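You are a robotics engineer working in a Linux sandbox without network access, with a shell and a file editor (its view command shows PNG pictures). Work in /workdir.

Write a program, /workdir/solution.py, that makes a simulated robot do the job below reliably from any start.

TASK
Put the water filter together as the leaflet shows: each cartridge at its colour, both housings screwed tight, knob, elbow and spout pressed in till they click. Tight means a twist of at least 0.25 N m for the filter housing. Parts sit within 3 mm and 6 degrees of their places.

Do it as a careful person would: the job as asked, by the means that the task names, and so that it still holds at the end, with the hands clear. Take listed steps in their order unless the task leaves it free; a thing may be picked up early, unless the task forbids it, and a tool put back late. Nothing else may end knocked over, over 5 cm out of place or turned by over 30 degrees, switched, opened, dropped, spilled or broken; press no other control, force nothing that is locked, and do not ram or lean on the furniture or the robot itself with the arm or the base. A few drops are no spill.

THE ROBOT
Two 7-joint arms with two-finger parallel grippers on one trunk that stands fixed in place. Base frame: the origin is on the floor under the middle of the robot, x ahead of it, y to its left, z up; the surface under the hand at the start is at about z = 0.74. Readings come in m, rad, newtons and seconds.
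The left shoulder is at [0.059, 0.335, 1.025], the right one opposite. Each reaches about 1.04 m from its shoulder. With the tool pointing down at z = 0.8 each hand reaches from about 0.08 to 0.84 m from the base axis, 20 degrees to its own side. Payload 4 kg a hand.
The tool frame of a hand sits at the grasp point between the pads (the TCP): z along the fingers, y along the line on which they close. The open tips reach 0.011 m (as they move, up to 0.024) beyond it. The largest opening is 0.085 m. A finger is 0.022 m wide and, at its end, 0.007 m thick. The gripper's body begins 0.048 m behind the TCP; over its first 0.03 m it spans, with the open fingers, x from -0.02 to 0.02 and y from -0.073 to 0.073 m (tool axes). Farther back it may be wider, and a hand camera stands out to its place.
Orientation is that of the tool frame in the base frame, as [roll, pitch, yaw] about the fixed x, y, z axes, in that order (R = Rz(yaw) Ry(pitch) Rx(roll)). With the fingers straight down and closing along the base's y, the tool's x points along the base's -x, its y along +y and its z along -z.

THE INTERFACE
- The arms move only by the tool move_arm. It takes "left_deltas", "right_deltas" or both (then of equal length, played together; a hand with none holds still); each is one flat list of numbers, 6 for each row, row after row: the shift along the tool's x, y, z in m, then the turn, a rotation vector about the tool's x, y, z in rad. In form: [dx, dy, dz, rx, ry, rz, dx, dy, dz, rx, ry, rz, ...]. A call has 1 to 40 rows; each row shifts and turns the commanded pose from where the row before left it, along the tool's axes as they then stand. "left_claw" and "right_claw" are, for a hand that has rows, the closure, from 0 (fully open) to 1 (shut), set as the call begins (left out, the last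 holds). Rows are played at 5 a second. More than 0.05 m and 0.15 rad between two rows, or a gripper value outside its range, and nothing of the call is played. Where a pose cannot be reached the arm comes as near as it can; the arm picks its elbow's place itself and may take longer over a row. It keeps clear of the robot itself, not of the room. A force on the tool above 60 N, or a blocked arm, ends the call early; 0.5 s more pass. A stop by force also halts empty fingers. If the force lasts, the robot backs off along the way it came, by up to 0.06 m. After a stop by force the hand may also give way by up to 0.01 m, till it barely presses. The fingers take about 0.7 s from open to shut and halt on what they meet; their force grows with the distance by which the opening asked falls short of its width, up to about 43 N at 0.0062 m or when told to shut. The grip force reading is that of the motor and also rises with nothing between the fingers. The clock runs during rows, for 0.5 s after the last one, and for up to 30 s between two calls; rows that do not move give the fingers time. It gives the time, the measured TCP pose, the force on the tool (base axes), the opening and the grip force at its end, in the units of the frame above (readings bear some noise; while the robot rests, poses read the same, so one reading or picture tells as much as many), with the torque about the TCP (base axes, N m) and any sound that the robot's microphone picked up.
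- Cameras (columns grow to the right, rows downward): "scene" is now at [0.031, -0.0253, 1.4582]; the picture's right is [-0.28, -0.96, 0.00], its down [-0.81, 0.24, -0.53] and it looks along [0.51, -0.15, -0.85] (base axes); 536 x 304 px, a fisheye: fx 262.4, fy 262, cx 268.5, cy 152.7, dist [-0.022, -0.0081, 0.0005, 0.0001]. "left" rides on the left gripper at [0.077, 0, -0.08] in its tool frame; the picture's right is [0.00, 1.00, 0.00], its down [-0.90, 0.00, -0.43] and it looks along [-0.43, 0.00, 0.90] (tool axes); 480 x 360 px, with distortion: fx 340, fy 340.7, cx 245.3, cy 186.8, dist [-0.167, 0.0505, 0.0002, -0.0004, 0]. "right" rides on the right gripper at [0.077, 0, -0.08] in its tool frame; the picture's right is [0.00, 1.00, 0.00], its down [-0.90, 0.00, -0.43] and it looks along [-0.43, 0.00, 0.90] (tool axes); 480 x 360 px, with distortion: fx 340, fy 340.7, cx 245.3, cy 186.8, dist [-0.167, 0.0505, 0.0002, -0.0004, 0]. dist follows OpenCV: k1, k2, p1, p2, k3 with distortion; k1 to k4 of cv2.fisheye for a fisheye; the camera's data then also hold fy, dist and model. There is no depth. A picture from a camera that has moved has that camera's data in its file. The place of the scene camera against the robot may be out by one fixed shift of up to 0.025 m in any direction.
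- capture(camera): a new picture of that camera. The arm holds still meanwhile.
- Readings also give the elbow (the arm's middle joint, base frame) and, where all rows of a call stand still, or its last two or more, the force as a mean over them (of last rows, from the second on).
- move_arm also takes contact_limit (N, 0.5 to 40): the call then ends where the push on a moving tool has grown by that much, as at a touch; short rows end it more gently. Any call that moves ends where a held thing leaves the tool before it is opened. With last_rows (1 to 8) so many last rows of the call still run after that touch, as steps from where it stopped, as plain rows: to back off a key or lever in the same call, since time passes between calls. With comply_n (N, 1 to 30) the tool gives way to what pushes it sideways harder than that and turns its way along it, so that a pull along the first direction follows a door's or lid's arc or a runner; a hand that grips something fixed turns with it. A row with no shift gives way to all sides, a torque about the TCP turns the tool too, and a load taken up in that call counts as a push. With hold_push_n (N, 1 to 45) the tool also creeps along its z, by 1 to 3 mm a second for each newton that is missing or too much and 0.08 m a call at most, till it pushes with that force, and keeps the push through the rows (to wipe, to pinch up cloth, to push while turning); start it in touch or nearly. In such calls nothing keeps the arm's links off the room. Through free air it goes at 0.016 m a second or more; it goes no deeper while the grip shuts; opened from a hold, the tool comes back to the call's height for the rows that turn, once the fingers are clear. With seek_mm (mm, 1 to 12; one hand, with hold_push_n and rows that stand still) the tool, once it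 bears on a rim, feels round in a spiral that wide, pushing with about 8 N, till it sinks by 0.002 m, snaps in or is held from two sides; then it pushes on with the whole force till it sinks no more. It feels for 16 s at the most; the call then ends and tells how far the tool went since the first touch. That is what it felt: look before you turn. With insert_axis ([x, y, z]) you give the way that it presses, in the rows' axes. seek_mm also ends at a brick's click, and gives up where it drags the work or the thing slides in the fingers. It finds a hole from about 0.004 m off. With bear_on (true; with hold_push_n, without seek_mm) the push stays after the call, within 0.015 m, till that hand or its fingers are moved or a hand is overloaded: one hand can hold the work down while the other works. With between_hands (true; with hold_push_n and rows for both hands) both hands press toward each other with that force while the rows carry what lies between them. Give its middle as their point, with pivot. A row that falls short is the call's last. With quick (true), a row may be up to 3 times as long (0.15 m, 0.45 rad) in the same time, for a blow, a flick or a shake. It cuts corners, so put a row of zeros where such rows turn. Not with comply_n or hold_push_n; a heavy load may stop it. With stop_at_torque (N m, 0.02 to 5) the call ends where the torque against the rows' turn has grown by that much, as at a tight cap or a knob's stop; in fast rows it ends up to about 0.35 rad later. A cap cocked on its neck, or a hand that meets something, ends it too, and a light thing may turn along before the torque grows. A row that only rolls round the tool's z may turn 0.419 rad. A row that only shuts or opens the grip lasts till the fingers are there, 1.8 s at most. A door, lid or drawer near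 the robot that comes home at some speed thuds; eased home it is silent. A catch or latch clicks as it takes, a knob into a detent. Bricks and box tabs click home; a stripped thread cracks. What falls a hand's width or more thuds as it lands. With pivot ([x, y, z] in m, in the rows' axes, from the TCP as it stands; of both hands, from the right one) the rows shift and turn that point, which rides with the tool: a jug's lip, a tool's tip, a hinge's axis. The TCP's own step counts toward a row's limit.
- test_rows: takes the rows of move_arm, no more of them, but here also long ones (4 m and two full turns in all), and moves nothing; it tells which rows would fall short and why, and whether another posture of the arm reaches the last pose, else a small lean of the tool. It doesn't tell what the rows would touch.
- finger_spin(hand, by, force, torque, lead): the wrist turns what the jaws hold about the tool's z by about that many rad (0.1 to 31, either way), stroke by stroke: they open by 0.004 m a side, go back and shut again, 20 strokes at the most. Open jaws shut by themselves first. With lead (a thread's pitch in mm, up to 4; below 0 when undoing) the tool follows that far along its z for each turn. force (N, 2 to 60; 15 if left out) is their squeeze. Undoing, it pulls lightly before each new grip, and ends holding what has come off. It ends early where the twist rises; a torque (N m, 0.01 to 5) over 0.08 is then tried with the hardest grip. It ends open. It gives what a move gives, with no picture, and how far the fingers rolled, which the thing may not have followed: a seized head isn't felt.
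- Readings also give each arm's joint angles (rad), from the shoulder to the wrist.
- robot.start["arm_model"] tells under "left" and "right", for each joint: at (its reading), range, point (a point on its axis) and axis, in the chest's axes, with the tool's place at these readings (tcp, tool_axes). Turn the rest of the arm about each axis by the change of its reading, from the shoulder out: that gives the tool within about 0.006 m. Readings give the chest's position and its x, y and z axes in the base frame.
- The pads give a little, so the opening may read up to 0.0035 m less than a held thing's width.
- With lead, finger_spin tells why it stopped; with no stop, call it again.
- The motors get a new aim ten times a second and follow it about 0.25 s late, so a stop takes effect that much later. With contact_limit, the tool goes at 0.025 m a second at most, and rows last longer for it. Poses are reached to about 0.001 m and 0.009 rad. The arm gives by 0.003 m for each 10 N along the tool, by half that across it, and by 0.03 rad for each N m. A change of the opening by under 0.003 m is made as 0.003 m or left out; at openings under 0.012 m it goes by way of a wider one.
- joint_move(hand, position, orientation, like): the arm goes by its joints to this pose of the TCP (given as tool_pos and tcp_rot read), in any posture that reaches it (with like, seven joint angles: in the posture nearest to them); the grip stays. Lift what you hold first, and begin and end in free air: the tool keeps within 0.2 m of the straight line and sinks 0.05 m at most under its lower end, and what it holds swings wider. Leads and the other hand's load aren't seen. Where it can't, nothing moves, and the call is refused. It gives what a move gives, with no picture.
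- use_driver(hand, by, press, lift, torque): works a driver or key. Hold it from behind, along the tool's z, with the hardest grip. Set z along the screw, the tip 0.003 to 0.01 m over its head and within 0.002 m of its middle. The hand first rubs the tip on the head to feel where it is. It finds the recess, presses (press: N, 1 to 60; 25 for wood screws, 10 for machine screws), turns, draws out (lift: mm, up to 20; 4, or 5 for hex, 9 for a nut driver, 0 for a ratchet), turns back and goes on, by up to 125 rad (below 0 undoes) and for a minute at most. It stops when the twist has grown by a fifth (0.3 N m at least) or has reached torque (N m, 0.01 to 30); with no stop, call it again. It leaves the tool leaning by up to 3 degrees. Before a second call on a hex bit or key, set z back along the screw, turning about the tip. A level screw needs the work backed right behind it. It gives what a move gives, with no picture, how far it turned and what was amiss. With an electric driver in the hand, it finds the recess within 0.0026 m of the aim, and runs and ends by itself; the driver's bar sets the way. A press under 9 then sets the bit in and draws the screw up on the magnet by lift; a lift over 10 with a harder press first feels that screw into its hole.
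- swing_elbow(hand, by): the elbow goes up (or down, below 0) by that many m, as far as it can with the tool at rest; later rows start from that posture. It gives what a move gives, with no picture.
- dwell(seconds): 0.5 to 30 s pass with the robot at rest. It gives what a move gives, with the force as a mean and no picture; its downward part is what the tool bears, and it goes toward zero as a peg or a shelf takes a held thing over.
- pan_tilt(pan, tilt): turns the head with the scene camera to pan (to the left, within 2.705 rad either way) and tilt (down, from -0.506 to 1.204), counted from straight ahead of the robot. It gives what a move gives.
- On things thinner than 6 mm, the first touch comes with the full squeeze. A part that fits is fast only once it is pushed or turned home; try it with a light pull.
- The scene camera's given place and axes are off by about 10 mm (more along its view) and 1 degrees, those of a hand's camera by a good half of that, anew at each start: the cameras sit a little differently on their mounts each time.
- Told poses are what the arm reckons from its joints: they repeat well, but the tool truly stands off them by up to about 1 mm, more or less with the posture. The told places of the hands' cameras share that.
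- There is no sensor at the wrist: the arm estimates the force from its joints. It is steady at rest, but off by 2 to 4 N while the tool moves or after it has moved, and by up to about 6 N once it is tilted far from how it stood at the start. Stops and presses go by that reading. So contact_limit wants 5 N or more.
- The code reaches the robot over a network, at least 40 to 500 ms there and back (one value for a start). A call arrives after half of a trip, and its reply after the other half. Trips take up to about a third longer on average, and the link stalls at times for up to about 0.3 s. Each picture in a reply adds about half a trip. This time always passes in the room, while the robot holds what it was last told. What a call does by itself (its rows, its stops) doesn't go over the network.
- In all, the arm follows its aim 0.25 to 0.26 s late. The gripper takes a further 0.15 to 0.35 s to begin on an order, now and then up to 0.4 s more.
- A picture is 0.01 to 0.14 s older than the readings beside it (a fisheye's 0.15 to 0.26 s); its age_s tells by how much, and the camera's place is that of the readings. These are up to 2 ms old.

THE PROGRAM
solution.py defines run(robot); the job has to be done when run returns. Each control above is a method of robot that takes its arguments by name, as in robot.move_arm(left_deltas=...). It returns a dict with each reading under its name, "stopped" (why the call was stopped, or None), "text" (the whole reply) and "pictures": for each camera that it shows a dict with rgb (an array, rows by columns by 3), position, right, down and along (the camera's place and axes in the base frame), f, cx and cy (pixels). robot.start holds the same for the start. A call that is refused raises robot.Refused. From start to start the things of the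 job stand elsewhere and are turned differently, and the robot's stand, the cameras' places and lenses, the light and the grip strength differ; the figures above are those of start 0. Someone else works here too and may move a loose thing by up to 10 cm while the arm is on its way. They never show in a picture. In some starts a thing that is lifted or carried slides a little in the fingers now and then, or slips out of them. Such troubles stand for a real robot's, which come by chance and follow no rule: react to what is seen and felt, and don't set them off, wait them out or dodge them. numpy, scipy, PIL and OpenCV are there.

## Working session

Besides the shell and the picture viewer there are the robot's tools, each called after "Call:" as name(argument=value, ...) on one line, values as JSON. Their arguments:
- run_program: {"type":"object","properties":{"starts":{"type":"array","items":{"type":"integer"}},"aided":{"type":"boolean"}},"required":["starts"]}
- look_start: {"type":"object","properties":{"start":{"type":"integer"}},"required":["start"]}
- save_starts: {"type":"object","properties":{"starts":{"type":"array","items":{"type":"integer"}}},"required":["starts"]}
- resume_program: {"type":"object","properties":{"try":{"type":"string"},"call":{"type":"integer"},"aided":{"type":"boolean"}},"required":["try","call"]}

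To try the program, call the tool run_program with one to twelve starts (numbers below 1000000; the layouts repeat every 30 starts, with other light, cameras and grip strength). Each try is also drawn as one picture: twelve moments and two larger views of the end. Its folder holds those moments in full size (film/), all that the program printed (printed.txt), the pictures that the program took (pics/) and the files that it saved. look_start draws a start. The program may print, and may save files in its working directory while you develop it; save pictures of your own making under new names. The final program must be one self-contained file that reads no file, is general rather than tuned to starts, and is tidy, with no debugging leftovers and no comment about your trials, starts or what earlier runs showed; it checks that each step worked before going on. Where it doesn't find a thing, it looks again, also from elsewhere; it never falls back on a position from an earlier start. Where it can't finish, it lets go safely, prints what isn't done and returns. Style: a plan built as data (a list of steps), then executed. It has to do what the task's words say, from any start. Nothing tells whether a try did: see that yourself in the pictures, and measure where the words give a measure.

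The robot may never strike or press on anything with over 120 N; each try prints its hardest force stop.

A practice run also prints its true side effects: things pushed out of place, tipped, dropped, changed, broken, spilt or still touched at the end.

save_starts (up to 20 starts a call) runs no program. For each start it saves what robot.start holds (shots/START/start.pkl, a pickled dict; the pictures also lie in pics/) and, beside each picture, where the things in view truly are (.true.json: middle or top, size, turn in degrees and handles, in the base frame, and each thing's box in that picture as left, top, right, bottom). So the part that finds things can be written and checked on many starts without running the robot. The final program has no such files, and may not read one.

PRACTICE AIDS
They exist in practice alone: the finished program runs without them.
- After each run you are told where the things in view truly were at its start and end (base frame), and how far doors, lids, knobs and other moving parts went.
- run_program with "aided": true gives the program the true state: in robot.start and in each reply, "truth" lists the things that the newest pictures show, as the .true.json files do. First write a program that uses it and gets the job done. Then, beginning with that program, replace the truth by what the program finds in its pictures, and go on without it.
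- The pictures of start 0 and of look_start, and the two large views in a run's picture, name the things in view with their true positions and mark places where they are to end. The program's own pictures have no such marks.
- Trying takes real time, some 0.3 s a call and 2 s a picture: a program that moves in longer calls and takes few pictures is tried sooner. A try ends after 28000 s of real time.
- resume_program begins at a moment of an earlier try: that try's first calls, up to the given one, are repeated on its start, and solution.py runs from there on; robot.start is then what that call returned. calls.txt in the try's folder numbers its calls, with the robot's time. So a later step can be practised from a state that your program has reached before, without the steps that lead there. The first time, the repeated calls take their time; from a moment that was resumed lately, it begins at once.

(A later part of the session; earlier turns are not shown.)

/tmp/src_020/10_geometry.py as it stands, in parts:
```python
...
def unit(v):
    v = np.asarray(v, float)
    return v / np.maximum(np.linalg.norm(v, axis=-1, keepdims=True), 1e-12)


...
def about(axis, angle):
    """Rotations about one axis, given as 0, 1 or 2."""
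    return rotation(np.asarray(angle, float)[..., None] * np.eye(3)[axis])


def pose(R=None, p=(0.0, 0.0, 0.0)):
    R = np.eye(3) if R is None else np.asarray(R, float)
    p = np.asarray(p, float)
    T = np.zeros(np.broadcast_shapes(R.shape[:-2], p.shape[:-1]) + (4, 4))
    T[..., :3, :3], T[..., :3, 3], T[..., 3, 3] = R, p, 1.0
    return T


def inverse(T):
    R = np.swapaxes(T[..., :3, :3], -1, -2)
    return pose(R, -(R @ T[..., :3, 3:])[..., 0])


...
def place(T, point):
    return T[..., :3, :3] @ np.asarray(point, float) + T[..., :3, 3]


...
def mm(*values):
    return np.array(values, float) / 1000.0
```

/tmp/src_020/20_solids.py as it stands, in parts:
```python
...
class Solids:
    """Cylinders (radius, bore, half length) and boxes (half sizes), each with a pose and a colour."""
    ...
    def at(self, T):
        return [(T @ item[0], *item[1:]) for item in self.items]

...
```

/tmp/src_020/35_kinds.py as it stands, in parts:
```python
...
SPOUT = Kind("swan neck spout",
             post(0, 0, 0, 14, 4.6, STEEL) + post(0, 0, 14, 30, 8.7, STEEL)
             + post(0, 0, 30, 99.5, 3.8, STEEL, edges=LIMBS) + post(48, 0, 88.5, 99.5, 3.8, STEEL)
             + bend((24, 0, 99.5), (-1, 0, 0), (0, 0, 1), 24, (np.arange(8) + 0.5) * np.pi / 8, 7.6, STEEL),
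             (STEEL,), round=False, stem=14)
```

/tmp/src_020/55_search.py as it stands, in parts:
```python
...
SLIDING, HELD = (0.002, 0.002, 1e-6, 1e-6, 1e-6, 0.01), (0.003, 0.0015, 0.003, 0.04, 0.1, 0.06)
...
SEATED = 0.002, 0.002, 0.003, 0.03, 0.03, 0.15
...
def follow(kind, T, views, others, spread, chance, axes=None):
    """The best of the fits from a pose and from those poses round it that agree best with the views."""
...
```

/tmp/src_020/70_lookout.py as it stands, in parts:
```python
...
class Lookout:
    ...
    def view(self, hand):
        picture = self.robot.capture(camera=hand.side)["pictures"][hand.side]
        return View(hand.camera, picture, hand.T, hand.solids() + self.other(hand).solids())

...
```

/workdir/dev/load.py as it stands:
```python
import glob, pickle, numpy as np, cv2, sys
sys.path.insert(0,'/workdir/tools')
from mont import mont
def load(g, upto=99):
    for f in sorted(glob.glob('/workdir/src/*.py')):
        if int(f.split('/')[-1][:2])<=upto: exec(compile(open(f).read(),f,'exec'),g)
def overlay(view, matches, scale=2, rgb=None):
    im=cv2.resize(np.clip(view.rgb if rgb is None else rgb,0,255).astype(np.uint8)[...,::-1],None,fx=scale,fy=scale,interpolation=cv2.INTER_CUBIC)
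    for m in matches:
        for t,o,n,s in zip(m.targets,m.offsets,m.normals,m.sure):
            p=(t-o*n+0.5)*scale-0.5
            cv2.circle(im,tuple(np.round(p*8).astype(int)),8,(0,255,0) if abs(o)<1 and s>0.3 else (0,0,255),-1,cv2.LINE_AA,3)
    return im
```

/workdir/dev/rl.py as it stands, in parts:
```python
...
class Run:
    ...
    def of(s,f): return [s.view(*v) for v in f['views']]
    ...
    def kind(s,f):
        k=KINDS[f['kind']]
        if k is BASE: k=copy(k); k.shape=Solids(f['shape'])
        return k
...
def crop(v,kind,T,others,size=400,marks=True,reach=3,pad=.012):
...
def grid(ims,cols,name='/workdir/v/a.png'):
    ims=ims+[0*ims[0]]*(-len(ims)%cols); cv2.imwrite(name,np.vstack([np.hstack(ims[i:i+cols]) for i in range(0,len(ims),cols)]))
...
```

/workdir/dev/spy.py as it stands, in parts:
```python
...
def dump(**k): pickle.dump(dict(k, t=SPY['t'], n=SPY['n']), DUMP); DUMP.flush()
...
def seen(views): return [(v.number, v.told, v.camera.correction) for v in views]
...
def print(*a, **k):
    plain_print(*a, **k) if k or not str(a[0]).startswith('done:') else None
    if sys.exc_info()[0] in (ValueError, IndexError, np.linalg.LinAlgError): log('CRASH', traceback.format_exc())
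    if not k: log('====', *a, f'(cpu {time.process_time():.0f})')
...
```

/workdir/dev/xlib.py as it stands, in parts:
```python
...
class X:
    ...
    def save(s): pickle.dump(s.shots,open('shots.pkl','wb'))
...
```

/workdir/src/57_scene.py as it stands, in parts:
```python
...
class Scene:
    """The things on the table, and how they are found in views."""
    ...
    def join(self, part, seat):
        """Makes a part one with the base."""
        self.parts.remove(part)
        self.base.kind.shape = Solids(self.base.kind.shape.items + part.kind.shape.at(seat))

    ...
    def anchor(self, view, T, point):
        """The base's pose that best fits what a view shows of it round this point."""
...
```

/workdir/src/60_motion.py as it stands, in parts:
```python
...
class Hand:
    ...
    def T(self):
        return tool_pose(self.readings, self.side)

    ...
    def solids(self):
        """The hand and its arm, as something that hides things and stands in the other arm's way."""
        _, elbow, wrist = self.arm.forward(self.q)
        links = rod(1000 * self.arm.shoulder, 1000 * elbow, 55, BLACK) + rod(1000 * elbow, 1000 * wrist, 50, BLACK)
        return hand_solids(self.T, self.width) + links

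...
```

View /workdir/v/a.png

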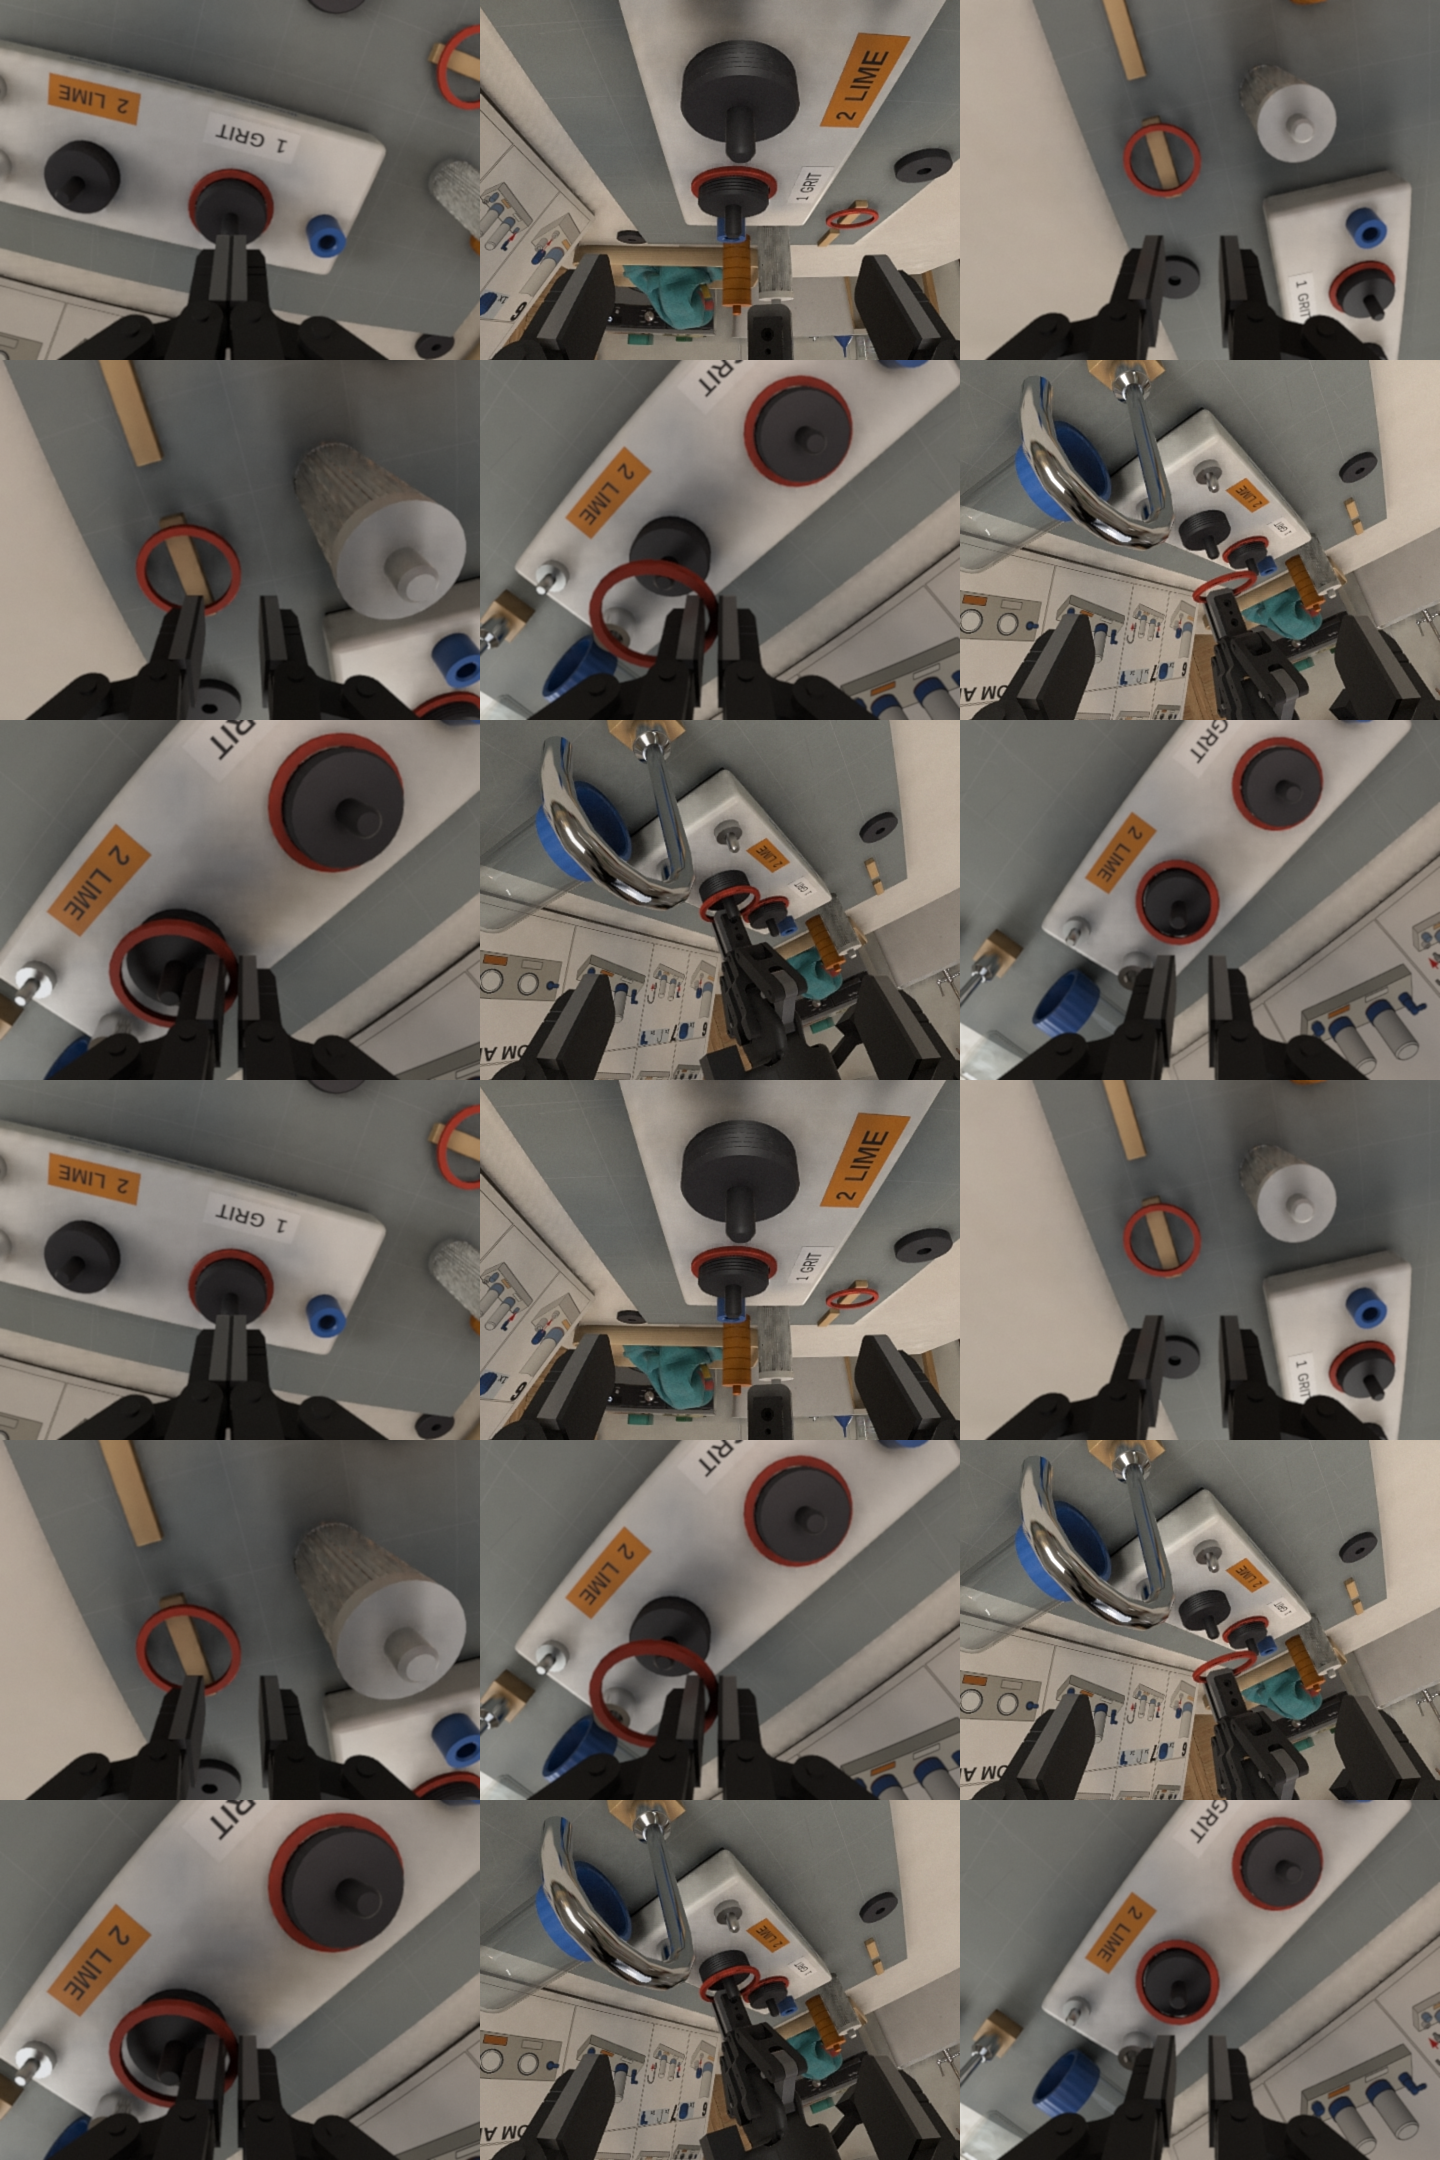

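```bash
cd /workdir/dev; export OMP_NUM_THREADS=1 OPENBLAS_NUM_THREADS=1; python3 rl.py 021:264 swan 168 swan 169 raw 168 swan 171 inlet 150 && cp ../v/a.png ../v/b.png && python3 rl.py 021:256 inlet 133 inlet 137 && python3 -c "
from PIL import Image
a=Image.open('../v/b.png');b=Image.open('../v/a.png');print(a.size,b.size)
W=Image.new('RGB',(max(a.width,b.width),a.height+b.height));W.paste(a,(0,0));W.paste(b,(0,a.height));W.save('../v/a.png')"; sed -n 95,212p ../src/50_view.py
```

```text
(1600, 800) (1600, 400)
        pixel = self.project(point)
        return bool(self.camera.inside(pixel, 8)) and not self.fingers[int(pixel[1]), int(pixel[0])]

    @cached_property
    def fingers(self):
        return self.cover(self.hands)

    def cover(self, solids):
        """The pixels that these solids take up."""
        mask, things = np.zeros(self.camera.shape, np.uint8), Solids(solids)
        a = np.arange(12) * np.pi / 6
        drum = np.array([(np.cos(t), np.sin(t), z) for t in a for z in (-1, 0, 1)])
        crate = np.array(list(product((-1, -0.5, 0, 0.5, 1), repeat=3)))
        for T, half, box, colour in zip(things.T, things.half, things.box, things.colour):
            pixels = self.project(apply(T, (crate if box else drum) * (half + 0.001)))
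            pixels = pixels[self.camera.inside(pixels, -300)]
            if len(pixels) > 2 and colour != GLASS:
                cv2.fillConvexPoly(mask, cv2.convexHull(np.rint(pixels).astype(np.int32)), 1)
        return mask > 0

    @property
    def pose(self):
        return self.told @ self.camera.correction

    @property
    def eye(self):
        return self.pose[:3, 3]

    def project(self, points):
        return self.camera.project((points - self.eye) @ self.pose[:3, :3])

    def rays(self, pixels):
        return self.camera.rays(pixels) @ self.pose[:3, :3].T

    def edges(self, shape, T, others):
        """The visible colour borders of a shape at T: points (own frame), pixels, outward normals, solids."""
        eye = self.eye
        pixel = np.linalg.norm(T[:3, 3] - eye) / self.camera.focal[0]
        own, tangents, solid = shape.outline(place(inverse(T), eye), max(4 * pixel, 0.0015))
        keep = self.camera.inside(self.project(apply(T, own)), 4)
        own, tangents, solid = own[keep], tangents[keep] @ T[:3, :3].T, solid[keep]
        if not len(own):
            return own, own[:, :2], own[:, :2], solid
        points, colour = apply(T, own), shape.colour[solid]
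        middle = points.mean(axis=0)
        around = Solids(others + self.hands).along(eye, 1.5 * middle - 0.5 * eye, np.ptp(points, axis=0).max())
        world = Solids(shape.at(T) + around)
        rays, depth = unit(points - eye), np.linalg.norm(points - eye, axis=1)
        side = np.cross(tangents, rays)
        keep = (world.cast(eye, rays, 0.0003)[0] > depth) & (np.linalg.norm(side, axis=1) > 0.25)
        side = unit(side)
        plus, minus = (world.cast(eye, unit(rays + s * side / self.camera.focal[0]))[1] for s in (1.3, -1.3))
        keep &= ((plus == colour) != (minus == colour)) | (colour == GLASS)
        beyond = np.where(plus == colour, minus, plus)
        keep &= np.array([b not in NO_CONTRAST.get(c, ()) for c, b in zip(colour, beyond)])
        pixels = self.project(points)
        outward = self.project(points + 1e-4 * side * np.where(plus == colour, -1, 1)[:, None]) - pixels
        normals = unit(self.project(points + 1e-4 * tangents) - pixels) @ np.array([[0, 1], [-1, 0]])
        normals *= np.sign(np.sum(normals * outward, axis=1))[:, None]
        return own[keep], pixels[keep], normals[keep], solid[keep]

    def nearest_steps(self, pixels, normals, colours, reach):
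        """For each edge point, how far along its normal the picture steps in colour, and how strongly."""
        offsets = np.arange(-reach - 1.5, reach + 1.51, 0.5)
        line = pixels[:, None] + offsets[:, None] * normals[:, None]
        along = normals[:, None, ::-1] * [1, -1]
        profile = sum(sample(self.rgb, line + s * along) for s in (-1, 0, 1)) / 3
        fall = profile[:, :-4] - profile[:, 4:]
        cues = np.array([EDGE_CUES.get(c, (0, 0, 0)) for c in colours], float)
        signed = np.einsum("nmc,nc->nm", fall, cues)
        strength = np.where(cues.any(axis=1)[:, None], signed, np.linalg.norm(fall, axis=2) / 1.7)
        before, here, after, offsets = strength[:, :-2], strength[:, 1:-1], strength[:, 2:], offsets[3:-3]
        peaks = np.where((here >= before) & (here > after), np.maximum(here, 0), 0)
        best = np.argmax(np.sqrt(peaks) * np.exp(-0.5 * (offsets / reach) ** 2), axis=1)
        a, b, c, peak = (v[np.arange(len(best)), best] for v in (before, here, after, peaks))
        return offsets[best] + np.clip(0.25 * (a - c) / np.minimum(a - 2 * b + c, -1e-6), -0.25, 0.25), peak


class Match:
    """A shape's edges in one view, each paired with the colour step that lies nearest in the picture.

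    Distances count in pixels or, close to the camera, in units of the shapes' finest detail.
    """

    def __init__(self, view, shape, T, others, reach):
        self.view = view
        self.points, pixels, self.normals, self.solid = view.edges(shape, T, others)
        self.colours = shape.colour[self.solid]
        depth = np.linalg.norm(apply(T, self.points) - view.eye, axis=1, keepdims=True)
        stride = np.maximum(FINEST * view.camera.focal[0] / depth, 1.0)
        self.offsets = strength = np.zeros(0)
        if len(pixels):
            self.offsets, strength = view.nearest_steps(pixels, self.normals * stride, self.colours, reach)
        self.targets = pixels + self.offsets[:, None] * self.normals * stride
        self.normals /= stride
        self.sure = np.clip((strength - 3.0) / 9.0, 0.0, 1.0)
        self.trust = np.where(np.isin(self.colours, (GLASS, PLEATS, STEEL)), 0.4, 1.0)
        self.weights = self.sure * self.trust * min(1.0, 6.0 / np.sqrt(len(pixels) + 1))

    def residuals(self, T, camera_pose=None):
        camera_pose = self.view.pose if camera_pose is None else camera_pose
        pixels = self.view.camera.project(apply(inverse(camera_pose) @ T, self.points))
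        return np.sum((pixels - self.targets) * self.normals, axis=1)


def least_squares(residuals, weights, x, spread, tolerance, rounds=4):
    """Robust fit of the numbers x, which are expected within spread of zero; tolerance in pixels."""
    x, spread = np.array(x, float), np.asarray(spread, float)
    r = residuals(x)
    J = np.column_stack([(residuals(x + 1e-5 * e) - r) / 1e-5 for e in np.eye(len(x))])
    start = x.copy()
    for _ in range(rounds):
        now = r + J @ (x - start)
        w = weights / (1 + (now / tolerance) ** 2) ** 2 / 0.5 ** 2
        x -= np.linalg.solve(J.T @ (J * w[:, None]) + np.diag(spread ** -2.0), J.T @ (w * now) + x / spread ** 2)
    return x
```

View /workdir/v/a.png

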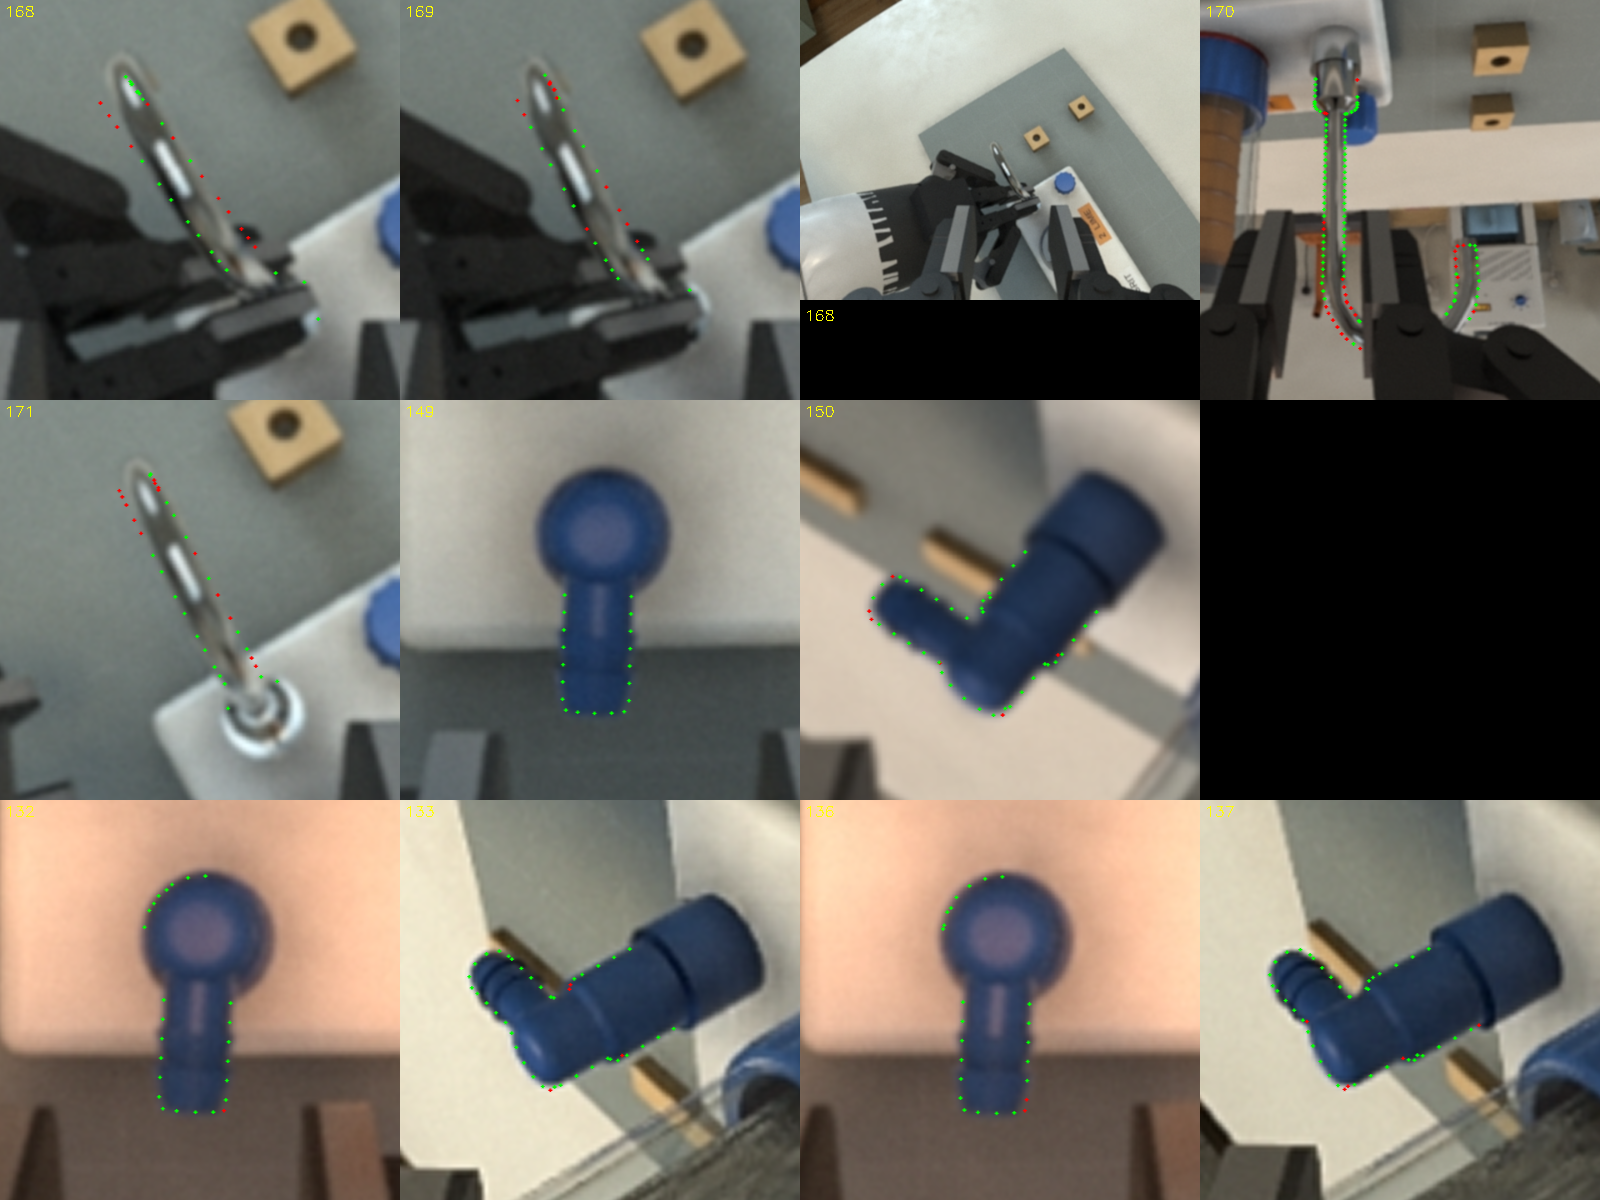

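```bash
cd /workdir/dev; export OMP_NUM_THREADS=1 OPENBLAS_NUM_THREADS=1; cat > c14.py <<'E'
"""spout yaw errors (relative to the base's) by stage"""
from rl import *
def yaw(T): return np.degrees(np.arctan2(T[1,0],T[0,0]))
def w(a): return (a+180)%360-180
for run in sys.argv[2:]:
  for d in sorted(glob.glob(f'../runs/{run}_start*')):
    R=Run(run+':'+d.split('start')[-1]); out=[]; best={}; be=0; fin=''
    for f in R.follows:
        tr=[t for v in f['views'] for t in R.views[v[0]]['truth'] or []]
        if f['kind']=='filter base':
            b=[t for t in tr if t['name']=='filter base']
            if b and f['share']>.5: be=w(yaw(f['out'])-b[-1]['yaw']); by=b[-1]['yaw']
        elif sys.argv[1] in f['kind'] and any(s in f['where'] for s in ('line_up','true_up','inspect')):
            s=[t for t in tr if t['name']==f['kind']]
            if not s: continue
            k=tuple(v[0] for v in f['views'])
            if k not in best or f['share']>best[k][0]: best[k]=(f['share'],'T' if 'true_up' in f['where'] else 'I' if 'inspect' in f['where'] else 'm',w(yaw(f['out'])-s[-1]['yaw'])-be); fin=w(s[-1]['yaw']-by)
    print(d[-3:],' '.join(f'{b}{c:+.1f}' for a,b,c in list(best.values())[:9]),'| final',fin)
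E
python3 c14.py swan 019 020 021; python3 c14.py inlet 020 021
```

```text
180  | final 
183  | final 
184 m-3.6 m-1.4 m-1.7 I-0.2 | final 2.0
186  | final 
188  | final 
193  | final 
194 m-20.2 m-15.4 m-12.5 m-12.8 I-1.0 I+0.4 I+0.6 I+0.1 I-0.7 | final 12.0
199 m-3.3 m-1.1 m-1.1 I-1.8 | final 1.0
205  | final 
207 m-3.4 m-0.6 m-0.8 I-0.6 | final 0.0
211 m-6.1 m-5.9 T-1.8 T+0.4 T-0.7 I+1.3 I+1.2 I-0.0 I+0.9 | final 1.0
212 m-12.2 m-11.9 T-6.0 T+0.9 T+2.4 I+1.3 I+1.9 | final -2.0
217 m-10.3 m-9.7 m-10.0 m-9.8 T+1.5 T+6.7 T+1.9 I+2.6 | final -3.0
222 m+3.6 m+4.6 T+11.2 T-1.0 T+2.5 I-0.6 | final -2.0
228 m-12.5 m-10.0 m-9.1 m-7.7 T+2.2 T-5.7 T+2.0 I+0.9 | final -2.0
230 m-3.8 m-6.7 m-6.3 T-1.0 T+0.8 I-1.1 I-0.4 | final -1.0
231 m-17.3 m-13.1 m-12.9 T+0.5 T+1.2 I+0.0 I+0.2 I+0.4 I+0.6 | final -2.0
233 m-0.1 m+0.5 T-0.2 I+1.5 | final 0.0
238 m+0.6 m+0.4 T+0.3 I+1.8 | final -1.0
239 m-2.2 m-1.4 T+0.6 T-0.3 I+0.7 | final -1.0
240 m+0.9 m+0.2 T-0.2 I-1.6 | final 1.0
243 m-0.8 m-6.1 m-5.3 T-0.2 T-0.3 I+0.4 | final 1.0
249 m-19.2 m-18.5 T-0.2 T-0.6 I-1.5 | final 1.0
250 m-6.7 m-6.6 T+0.7 T+2.0 I+0.2 | final -1.0
251 m-23.2 m-23.4 T-0.3 T+0.0 I+0.5 | final 0.0
256 m-0.5 m+1.4 m+1.3 T+2.4 I+1.2 | final -3.0
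257 m-0.8 m-1.6 m+0.2 T-1.7 I+0.8 | final 1.0
262 m-8.9 m-9.3 m-9.0 T+1.6 T+6.0 T-0.2 I+0.2 | final 0.0
264 m+0.1 m+1.8 m+1.7 T+7.6 T+4.8 I+2.2 | final -5.0
266 m-1.4 m+2.2 m+0.3 T-0.0 I-0.3 | final 0.0
211 m-0.8 m-2.7 I-1.2 I+1.5 | final 1.0
212 m+4.9 m+4.2 I+3.8 I+5.1 | final -5.0
217 m+4.7 m+2.2 m-0.1 I+0.6 I+2.3 | final 0.0
222 m-0.7 m+0.4 m+1.6 m-1.1 I+0.1 I+2.0 I-3.5 I-1.9 I-1.9 | final 0.0
228 m+2.0 m+1.2 I-1.1 I+2.8 | final -2.0
230 m-0.3 m-1.2 I+0.3 I-0.4 | final 1.0
231 m+3.0 m+1.0 m+0.9 I+2.7 I-1.8 | final -3.0
233 m+0.1 m+1.5 m+0.9 I-0.8 I-3.1 | final -1.0
238 m+4.1 m-2.1 m-1.6 I-1.4 I-0.9 | final 1.0
239 m+3.8 m+1.8 I+3.6 I-0.4 | final -2.0
240 m+2.2 m+6.1 m+4.0 I+0.3 I-0.5 I-0.8 | final 1.0
243 m-1.2 m-6.1 m-3.7 I-0.2 I+0.9 I+3.8 | final 2.0
249 m+1.9 m+6.8 m+4.7 m+6.4 I-0.7 I-0.2 I+0.2 | final 0.0
250 m+6.1 m+3.0 m+1.7 I+2.0 I+3.6 | final 0.0
251 m+1.5 m+3.1 I+0.3 I+0.5 | final -1.0
256 m+4.9 m+5.5 I+0.9 I+2.0 I+1.8 | final -4.0
257 m+1.8 m+1.0 I-1.8 I+1.6 I+2.6 I+0.4 | final 2.0
262 m+1.8 m+5.5 m-0.1 m+4.0 I-1.3 I+1.2 I+1.0 | final -1.0
264 m+2.6 m+3.8 m+2.3 m+2.7 m+2.8 m+3.2 I+1.7 I+1.0 | final -4.0
266 m-0.0 m-0.6 m+0.2 m-0.2 I-1.8 I+2.8 | final 1.0
```

```bash
cd /workdir/dev; export OMP_NUM_THREADS=1 OPENBLAS_NUM_THREADS=1; sed -n 1,45p ../src/20_solids.py; sed -n 70,94p ../src/50_view.py; cat load.py
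```

```text
# ---------------------------------------------------------------- shapes

BLUE, ORANGE, RED, DARK, WHITE, GREY, PLEATS, STEEL, GLASS, WOOD, MAT, BLACK, CLOTH, TABLE, BORDER = range(15)
RIMS, LIMBS = 1, 2


def rod(a, b, radius, colour, bore=0.0, edges=RIMS | LIMBS):
    """A cylinder from a to b, in mm; edges tells which of its edges are sharp enough to fit."""
    a, b = mm(*a), mm(*b)
    size = np.r_[mm(radius, bore), np.linalg.norm(b - a) / 2]
    return [(pose(frame(b - a), (a + b) / 2), size, False, colour, edges)]


def post(x, y, low, high, radius, colour, **more):
    return rod((x, y, low), (x, y, high), radius, colour, **more)


def block(low, high, colour, edges=RIMS, T=np.eye(4)):
    """A box between two corners, in mm."""
    low, high = mm(*low), mm(*high)
    return [(T @ pose(p=(low + high) / 2), np.abs(high - low) / 2, True, colour, edges)]


def bend(centre, u, v, radius, angles, thickness, colour):
    """A round tube bent along a circle in the plane of u and v, in mm."""
    half = 0.6 * radius * abs(angles[1] - angles[0])
    u, v, out = np.array(u), np.array(v), []
    for a in angles:
        p = centre + radius * (np.cos(a) * u + np.sin(a) * v)
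        t = half * (np.cos(a) * v - np.sin(a) * u)
        out += rod(p - t, p + t, thickness / 2, colour, edges=LIMBS)
    return out


class Solids:
    """Cylinders (radius, bore, half length) and boxes (half sizes), each with a pose and a colour."""

    def __init__(self, items):
        self.items = list(items)
        self.T, self.size, self.box, self.colour, self.edges = (np.array(c) for c in zip(*self.items))
        self.half = np.where(self.box[:, None], self.size, self.size[:, [0, 0, 2]])
        self.extent = np.einsum("kij,kj->ki", np.abs(self.T[:, :3, :3]), self.half)

    def at(self, T):
        return [(T @ item[0], *item[1:]) for item in self.items]
        rgb = self.rgb / self.rgb[plain & (grey >= np.percentile(grey[plain], 70))].mean(axis=0)
        light = rgb.mean(axis=2)
        r, g, b = np.moveaxis(rgb / (3 * light[..., None] + 0.1), 2, 0)
        plain = (r - b < 0.09) & (b - r < 0.07)
        span = int(np.clip(0.03 * self.camera.focal[0] / (self.eye[2] - TABLE_HEIGHT), 15, 60)) | 1
        around = cv2.medianBlur(np.clip(160 * light[::4, ::4], 1, 255).astype(np.uint8), span) / 160
        contrast = light / cv2.resize(around, light.shape[::-1])
        grain = cv2.blur(np.abs(light - cv2.blur(light, (5, 5))), (7, 7)) / (light + 0.1)
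        grainy = grain > 1.2 * np.median(grain) + 0.008
        smooth = np.clip(200 * np.sqrt(cv2.GaussianBlur(rgb, (0, 0), 0.8)), 0, 255).astype(np.uint8)
        masks = {BLUE: (b - r > 0.09) & (b - g > 0.05), ORANGE: (r - b > 0.22) & (g - b > 0.07),
                 RED: (r - g > 0.13) & (g - b < 0.085), CLOTH: (g - r > 0.13) & (b - g < 0.05),
                 WOOD: (r - b > 0.055) & (r - b < 0.24), TABLE: np.abs(r - b) < 0.055,
                 DARK: plain & (contrast < 0.83) & (light < 0.6), WHITE: plain & (contrast > 1.12) & (light > 0.7),
                 BLACK: plain & (light < 0.93 * cv2.morphologyEx(light, cv2.MORPH_CLOSE, np.ones((7, 7)))),
                 PLEATS: plain & (grainy | (contrast < 0.88)), STEEL: plain & (grainy | (np.abs(contrast - 1) > 0.12)),
                 BORDER: cv2.Canny(smooth, 10, 22, L2gradient=True) > 0}
        maps = np.zeros((BORDER + 1,) + light.shape, np.int8)
        for colour, mask in masks.items():
            within, without = (cv2.distanceTransform(m.astype(np.uint8), cv2.DIST_L2, 3) for m in (mask, ~mask))
            maps[colour] = np.clip(np.rint(within - without), -127, 127)
        return maps

    def shows(self, point):
        """Whether a point lies in the picture and is not hidden by a hand."""
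import glob, pickle, numpy as np, cv2, sys
sys.path.insert(0,'/workdir/tools')
from mont import mont
def load(g, upto=99):
    for f in sorted(glob.glob('/workdir/src/*.py')):
        if int(f.split('/')[-1][:2])<=upto: exec(compile(open(f).read(),f,'exec'),g)
def overlay(view, matches, scale=2, rgb=None):
    im=cv2.resize(np.clip(view.rgb if rgb is None else rgb,0,255).astype(np.uint8)[...,::-1],None,fx=scale,fy=scale,interpolation=cv2.INTER_CUBIC)
    for m in matches:
        for t,o,n,s in zip(m.targets,m.offsets,m.normals,m.sure):
            p=(t-o*n+0.5)*scale-0.5
            cv2.circle(im,tuple(np.round(p*8).astype(int)),8,(0,255,0) if abs(o)<1 and s>0.3 else (0,0,255),-1,cv2.LINE_AA,3)
    return im
```

```bash
cd /workdir/dev; export OMP_NUM_THREADS=1 OPENBLAS_NUM_THREADS=1; cat > c15.py <<'E'
"""spout yaw from the top view, alone or with the earlier side views"""
from rl import *
def yaw(T): return np.degrees(np.arctan2(T[1,0],T[0,0]))
def w(a): return (a+180)%360-180
def cases(run):
  for d in sorted(glob.glob(f'../runs/{run}_start*')):
    R=Run(run+':'+d.split('start')[-1]); seen=set(); m=None
    for f in R.follows:
        if f['kind']=='filter base': base=f
        elif 'swan' in f['kind'] and 'line_up' in f['where']: m=f
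        elif 'swan' in f['kind'] and 'true_up' in f['where'] and f['views'][0][0] not in seen:
            n=f['views'][0][0]; seen.add(n); top=R.of(f)[0]; side=R.of(m)
            tr={t['name']:t for t in top.truth or []}
            if 'swan neck spout' not in tr: continue
            own=[v for v in side if v.side!=top.side]; 
            if not own: continue
            k=len(top.hands)//2; motion=top.hands[k][0]@inverse(own[0].hands[0][0])
            b=[t for v in side+[top] for t in v.truth or [] if t['name']=='filter base']
            be=w(yaw(base['out'])-b[-1]['yaw']) if b else 0
            yield d[-3:],n,R,f,base,top,side,motion,tr['swan neck spout']['yaw']+be
def moved(v,motion):
    v=copy(v); v.told=motion@v.told; v.hands=Solids(v.hands).at(motion); return v
if __name__=='__main__':
  E=[]
  for name,n,R,f,base,top,side,motion,truth in cases(sys.argv[1]):
    ch=np.random.default_rng(0); S=Scene(ch); S.base.kind=R.kind(base); S.base.T=base['out']; S.board.T=R.scene['D']; S.parts=[]
    T=f['T']; point=mm(105,20,46+18); side=[moved(v,motion) for v in side]
    def best(views,spread):
        fit=max((follow(SPOUT,T@pose(about(2,a)),views,f['others'],spread,ch) for a in (0,-.3,-.15,.15,.3)),key=lambda x:x.share); return w(yaw(fit.T)-truth),fit.share
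    r=[best([top],SEATED),best(side+[top],SEATED)]
    # anchor the top view
    level=S.base.T; fit=follow(S.base.kind,level,[top],S.solids(S.base,S.tray),SLIDING,ch); A=S.anchor(top,fit.T,point); t2=copy(top); t2.told=S.base.T@inverse(A)@top.told
    r+=[best(side+[t2],SEATED),best(side+[t2],(.001,.001,.002,.015,.015,.15))]
    print(name,n,' '.join(f'{a:+5.1f}/{s:.2f}' for a,s in r),f'base {fit.share:.2f} {fit.found:.0f}',np.round((t2.eye-top.eye)*1000,1),flush=True); E.append([a for a,s in r])
  print('rms',np.sqrt(np.mean(np.square(E),0)).round(1),'max',np.abs(E).max(0).round(1))
E
(timeout 560 python3 c15.py 020 > /tmp/a.txt 2>&1 & timeout 560 python3 c15.py 021 > /tmp/b.txt 2>&1; wait); cat /tmp/a.txt /tmp/b.txt
```

```text
211 150  +0.3/0.89  -2.7/0.80  +0.7/0.79  +0.6/0.79 base 0.70 294 [ 0.2 -1.7  0.5]
211 151  +0.5/0.88  -1.8/0.77  +0.7/0.77  +0.3/0.77 base 0.72 302 [ 0.4 -1.4  0.5]
211 152  -0.7/0.93  -1.7/0.78  +0.2/0.76  -1.9/0.75 base 0.70 292 [ 0.4 -1.4  0.3]
212 183  +2.7/0.71  -2.1/0.71  -5.2/0.66  -1.8/0.66 base 0.68 285 [-0.8 -0.  -0.9]
212 184  +0.8/0.82  +2.4/0.74  +0.8/0.66  +3.1/0.74 base 0.66 279 [-0.5 -0.1  0.2]
212 185  +1.0/0.74  -1.4/0.66  +2.5/0.71  +2.9/0.71 base 0.63 266 [-0.4 -0.3 -0.1]
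217 169  +1.0/0.92  +0.6/0.78  +0.8/0.78  +1.4/0.77 base 0.93 26 [-0.2 -0.6  0.3]
217 170  +0.6/0.84  +0.6/0.75  +0.5/0.78  +0.8/0.78 base 0.92 26 [-0.1 -0.4  0.3]
217 171  -1.3/0.95  +0.3/0.80  +0.1/0.78  +1.4/0.76 base 0.92 26 [-0.2 -0.5  0.3]
222 187 +11.2/0.77  +3.7/0.74  +5.3/0.77  +5.2/0.76 base 0.74 68 [-0.3  0.8  1.1]
222 188  +3.7/0.82  +4.4/0.79  +3.8/0.73  +7.8/0.79 base 0.75 66 [-0.3  0.5  1.2]
222 189  +2.5/0.78  +8.3/0.75  +7.6/0.74  +7.6/0.74 base 0.76 71 [-0.2  0.8  1.1]
228 159  +2.2/0.67  +5.1/0.63 -26.2/0.60 +10.8/0.61 base 0.71 271 [-0.8 -0.   1.1]
228 160  -5.7/0.69 +11.7/0.62 +12.4/0.61 +12.5/0.62 base 0.73 282 [-0.8 -0.1  0.8]
228 161  +2.0/0.74  +0.6/0.64 -24.7/0.61 -23.7/0.59 base 0.72 274 [-0.9  0.   1. ]
230 139  -0.9/0.89  -0.5/0.80  -1.0/0.84  -0.9/0.83 base 0.65 266 [-0.2 -1.2 -0.1]
230 140  -0.0/0.84  +0.0/0.82  -0.4/0.84  -0.4/0.84 base 0.66 272 [-0.4 -1.4 -0.1]
231 162  +0.3/0.89 -32.6/0.76 -32.7/0.79  -1.0/0.82 base 0.75 314 [-0.2 -0.5 -0.8]
231 163  +0.9/0.86  -1.5/0.78  +1.6/0.76  -1.4/0.78 base 0.73 306 [-0.2 -0.5 -0.9]
233 159  +0.7/0.87  +0.2/0.77  +0.2/0.75  +0.2/0.75 base 0.64 29 [ 0.4  0.4 -0. ]
238 153  +0.3/0.96  -0.2/0.73  -0.4/0.75  +0.4/0.73 base 1.00 13 [-0.3  0.1  0. ]
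239 145  -0.3/0.86  -1.2/0.78  +1.3/0.74  -1.4/0.78 base 0.68 294 [-0.2 -0.8 -0.4]
239 146  -0.3/0.84  -1.2/0.79  -1.2/0.77  -1.1/0.78 base 0.70 304 [-0.1 -0.6 -0.5]
rms [ 3.   7.7 10.8  6.7] max [11.2 32.6 32.7 23.7]
240 181  -0.2/0.85  -0.0/0.83  -0.0/0.82  -0.1/0.84 base 0.62 232 [-0.3 -0.1  1.4]
243 147  -0.2/0.83  +0.4/0.75  +0.4/0.74  +0.4/0.74 base 0.67 272 [0.3 0.  0.4]
243 148  -0.3/0.80  +0.6/0.74  +0.9/0.72  +0.9/0.72 base 0.67 275 [0.3 0.  0.7]
249 190  -0.2/0.76  -2.3/0.69  -0.8/0.69  -1.0/0.69 base 0.70 274 [-0.8 -0.9  0.2]
249 191  -0.8/0.77  -1.6/0.70  -1.4/0.69  -2.7/0.66 base 0.73 293 [-0.8 -0.8 -0.2]
250 149  +0.6/0.81  -2.0/0.73  +1.0/0.75  +8.1/0.71 base 0.69 299 [-1.1 -0.2 -0.7]
250 150  +2.0/0.90  +0.7/0.74  +0.7/0.72  +1.2/0.76 base 0.68 293 [-1.  -0.2 -0.3]
251 158  -0.3/0.78  -0.7/0.69  -1.7/0.71  -1.6/0.73 base 0.72 279 [-0.4 -1.2 -0.4]
251 159  +0.0/0.78  -0.7/0.75  -0.5/0.76  -0.5/0.76 base 0.73 290 [-0.3 -1.2 -0.6]
256 150  +2.5/0.97  +2.0/0.75  +1.9/0.76  +2.2/0.77 base 0.60 110 [ 0.  -0.   2.3]
257 162  -1.7/0.72  +5.7/0.59  +0.6/0.66  +0.4/0.61 base 0.62 252 [-1.3  0.9 -0.6]
262 158  +0.6/0.89  +1.5/0.75  +0.2/0.64  +8.3/0.65 base 0.83 17 [0.5 0.1 0. ]
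262 159  +6.0/0.76  -0.1/0.67  +1.2/0.67  +1.2/0.67 base 0.94 19 [0.6 0.1 0. ]
262 160  +4.2/0.73  +0.4/0.74  +1.1/0.67  +1.0/0.68 base 0.89 18 [0.6 0.2 0. ]
264 168  +2.8/0.79  +1.1/0.72  +1.0/0.72  +1.0/0.73 base 0.66 55 [ 0.  -0.5  2.1]
264 169  +4.8/0.73  +2.8/0.72  +1.4/0.71  +1.4/0.72 base 0.68 57 [ 0.2 -0.3  1.9]
266 161  -1.2/0.83  -0.8/0.65  -3.4/0.70 -23.2/0.67 base 0.73 267 [ 0.  -1.4  0.7]
rms [2.4 1.9 1.3 6.4] max [ 6.   5.7  3.4 23.2]
```

```bash
cd /workdir/dev; export OMP_NUM_THREADS=1 OPENBLAS_NUM_THREADS=1; cat > c16.py <<'E'
from c15 import *
C=[]
for run in ('020','021'):
  for name,n,R,f,base,top,side,motion,truth in cases(run):
    T=f['T']; t=[t for t in top.truth if 'swan' in t['name']][0]
    C.append(dict(name=name,n=n,run=run,T=T,truth=truth,others=f['others'],base=base['out'],el=np.degrees(np.arcsin(unit(top.eye-place(T,mm(24,0,115)))[2])),az=place(inverse(base['out']),top.eye)-mm(129,20,180),views=f['views']))
pickle.dump(C,open('/tmp/top.pkl','wb'))
ims=[]; seen=set()
for c in C:
    if c['name'] in seen and c['name'] not in('222','228','262','217'): continue
    seen.add(c['name']); R=Run(c['run']+':'+c['name']); v=R.view(*c['views'][0]); T=c['T']@pose(about(2,np.radians(c['truth']-yaw(c['T']))))
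    im=crop(v,SPOUT,T,c['others'],228,False,pad=.006); cv2.putText(im,f"{c['name']} el{c['el']:.0f} {np.round(c['az'][:2]*1000).astype(int)}",(4,222),0,.45,(0,255,255),1); ims.append(im)
grid(ims,7); print(len(ims))
E
python3 c16.py
```

```text
28
```

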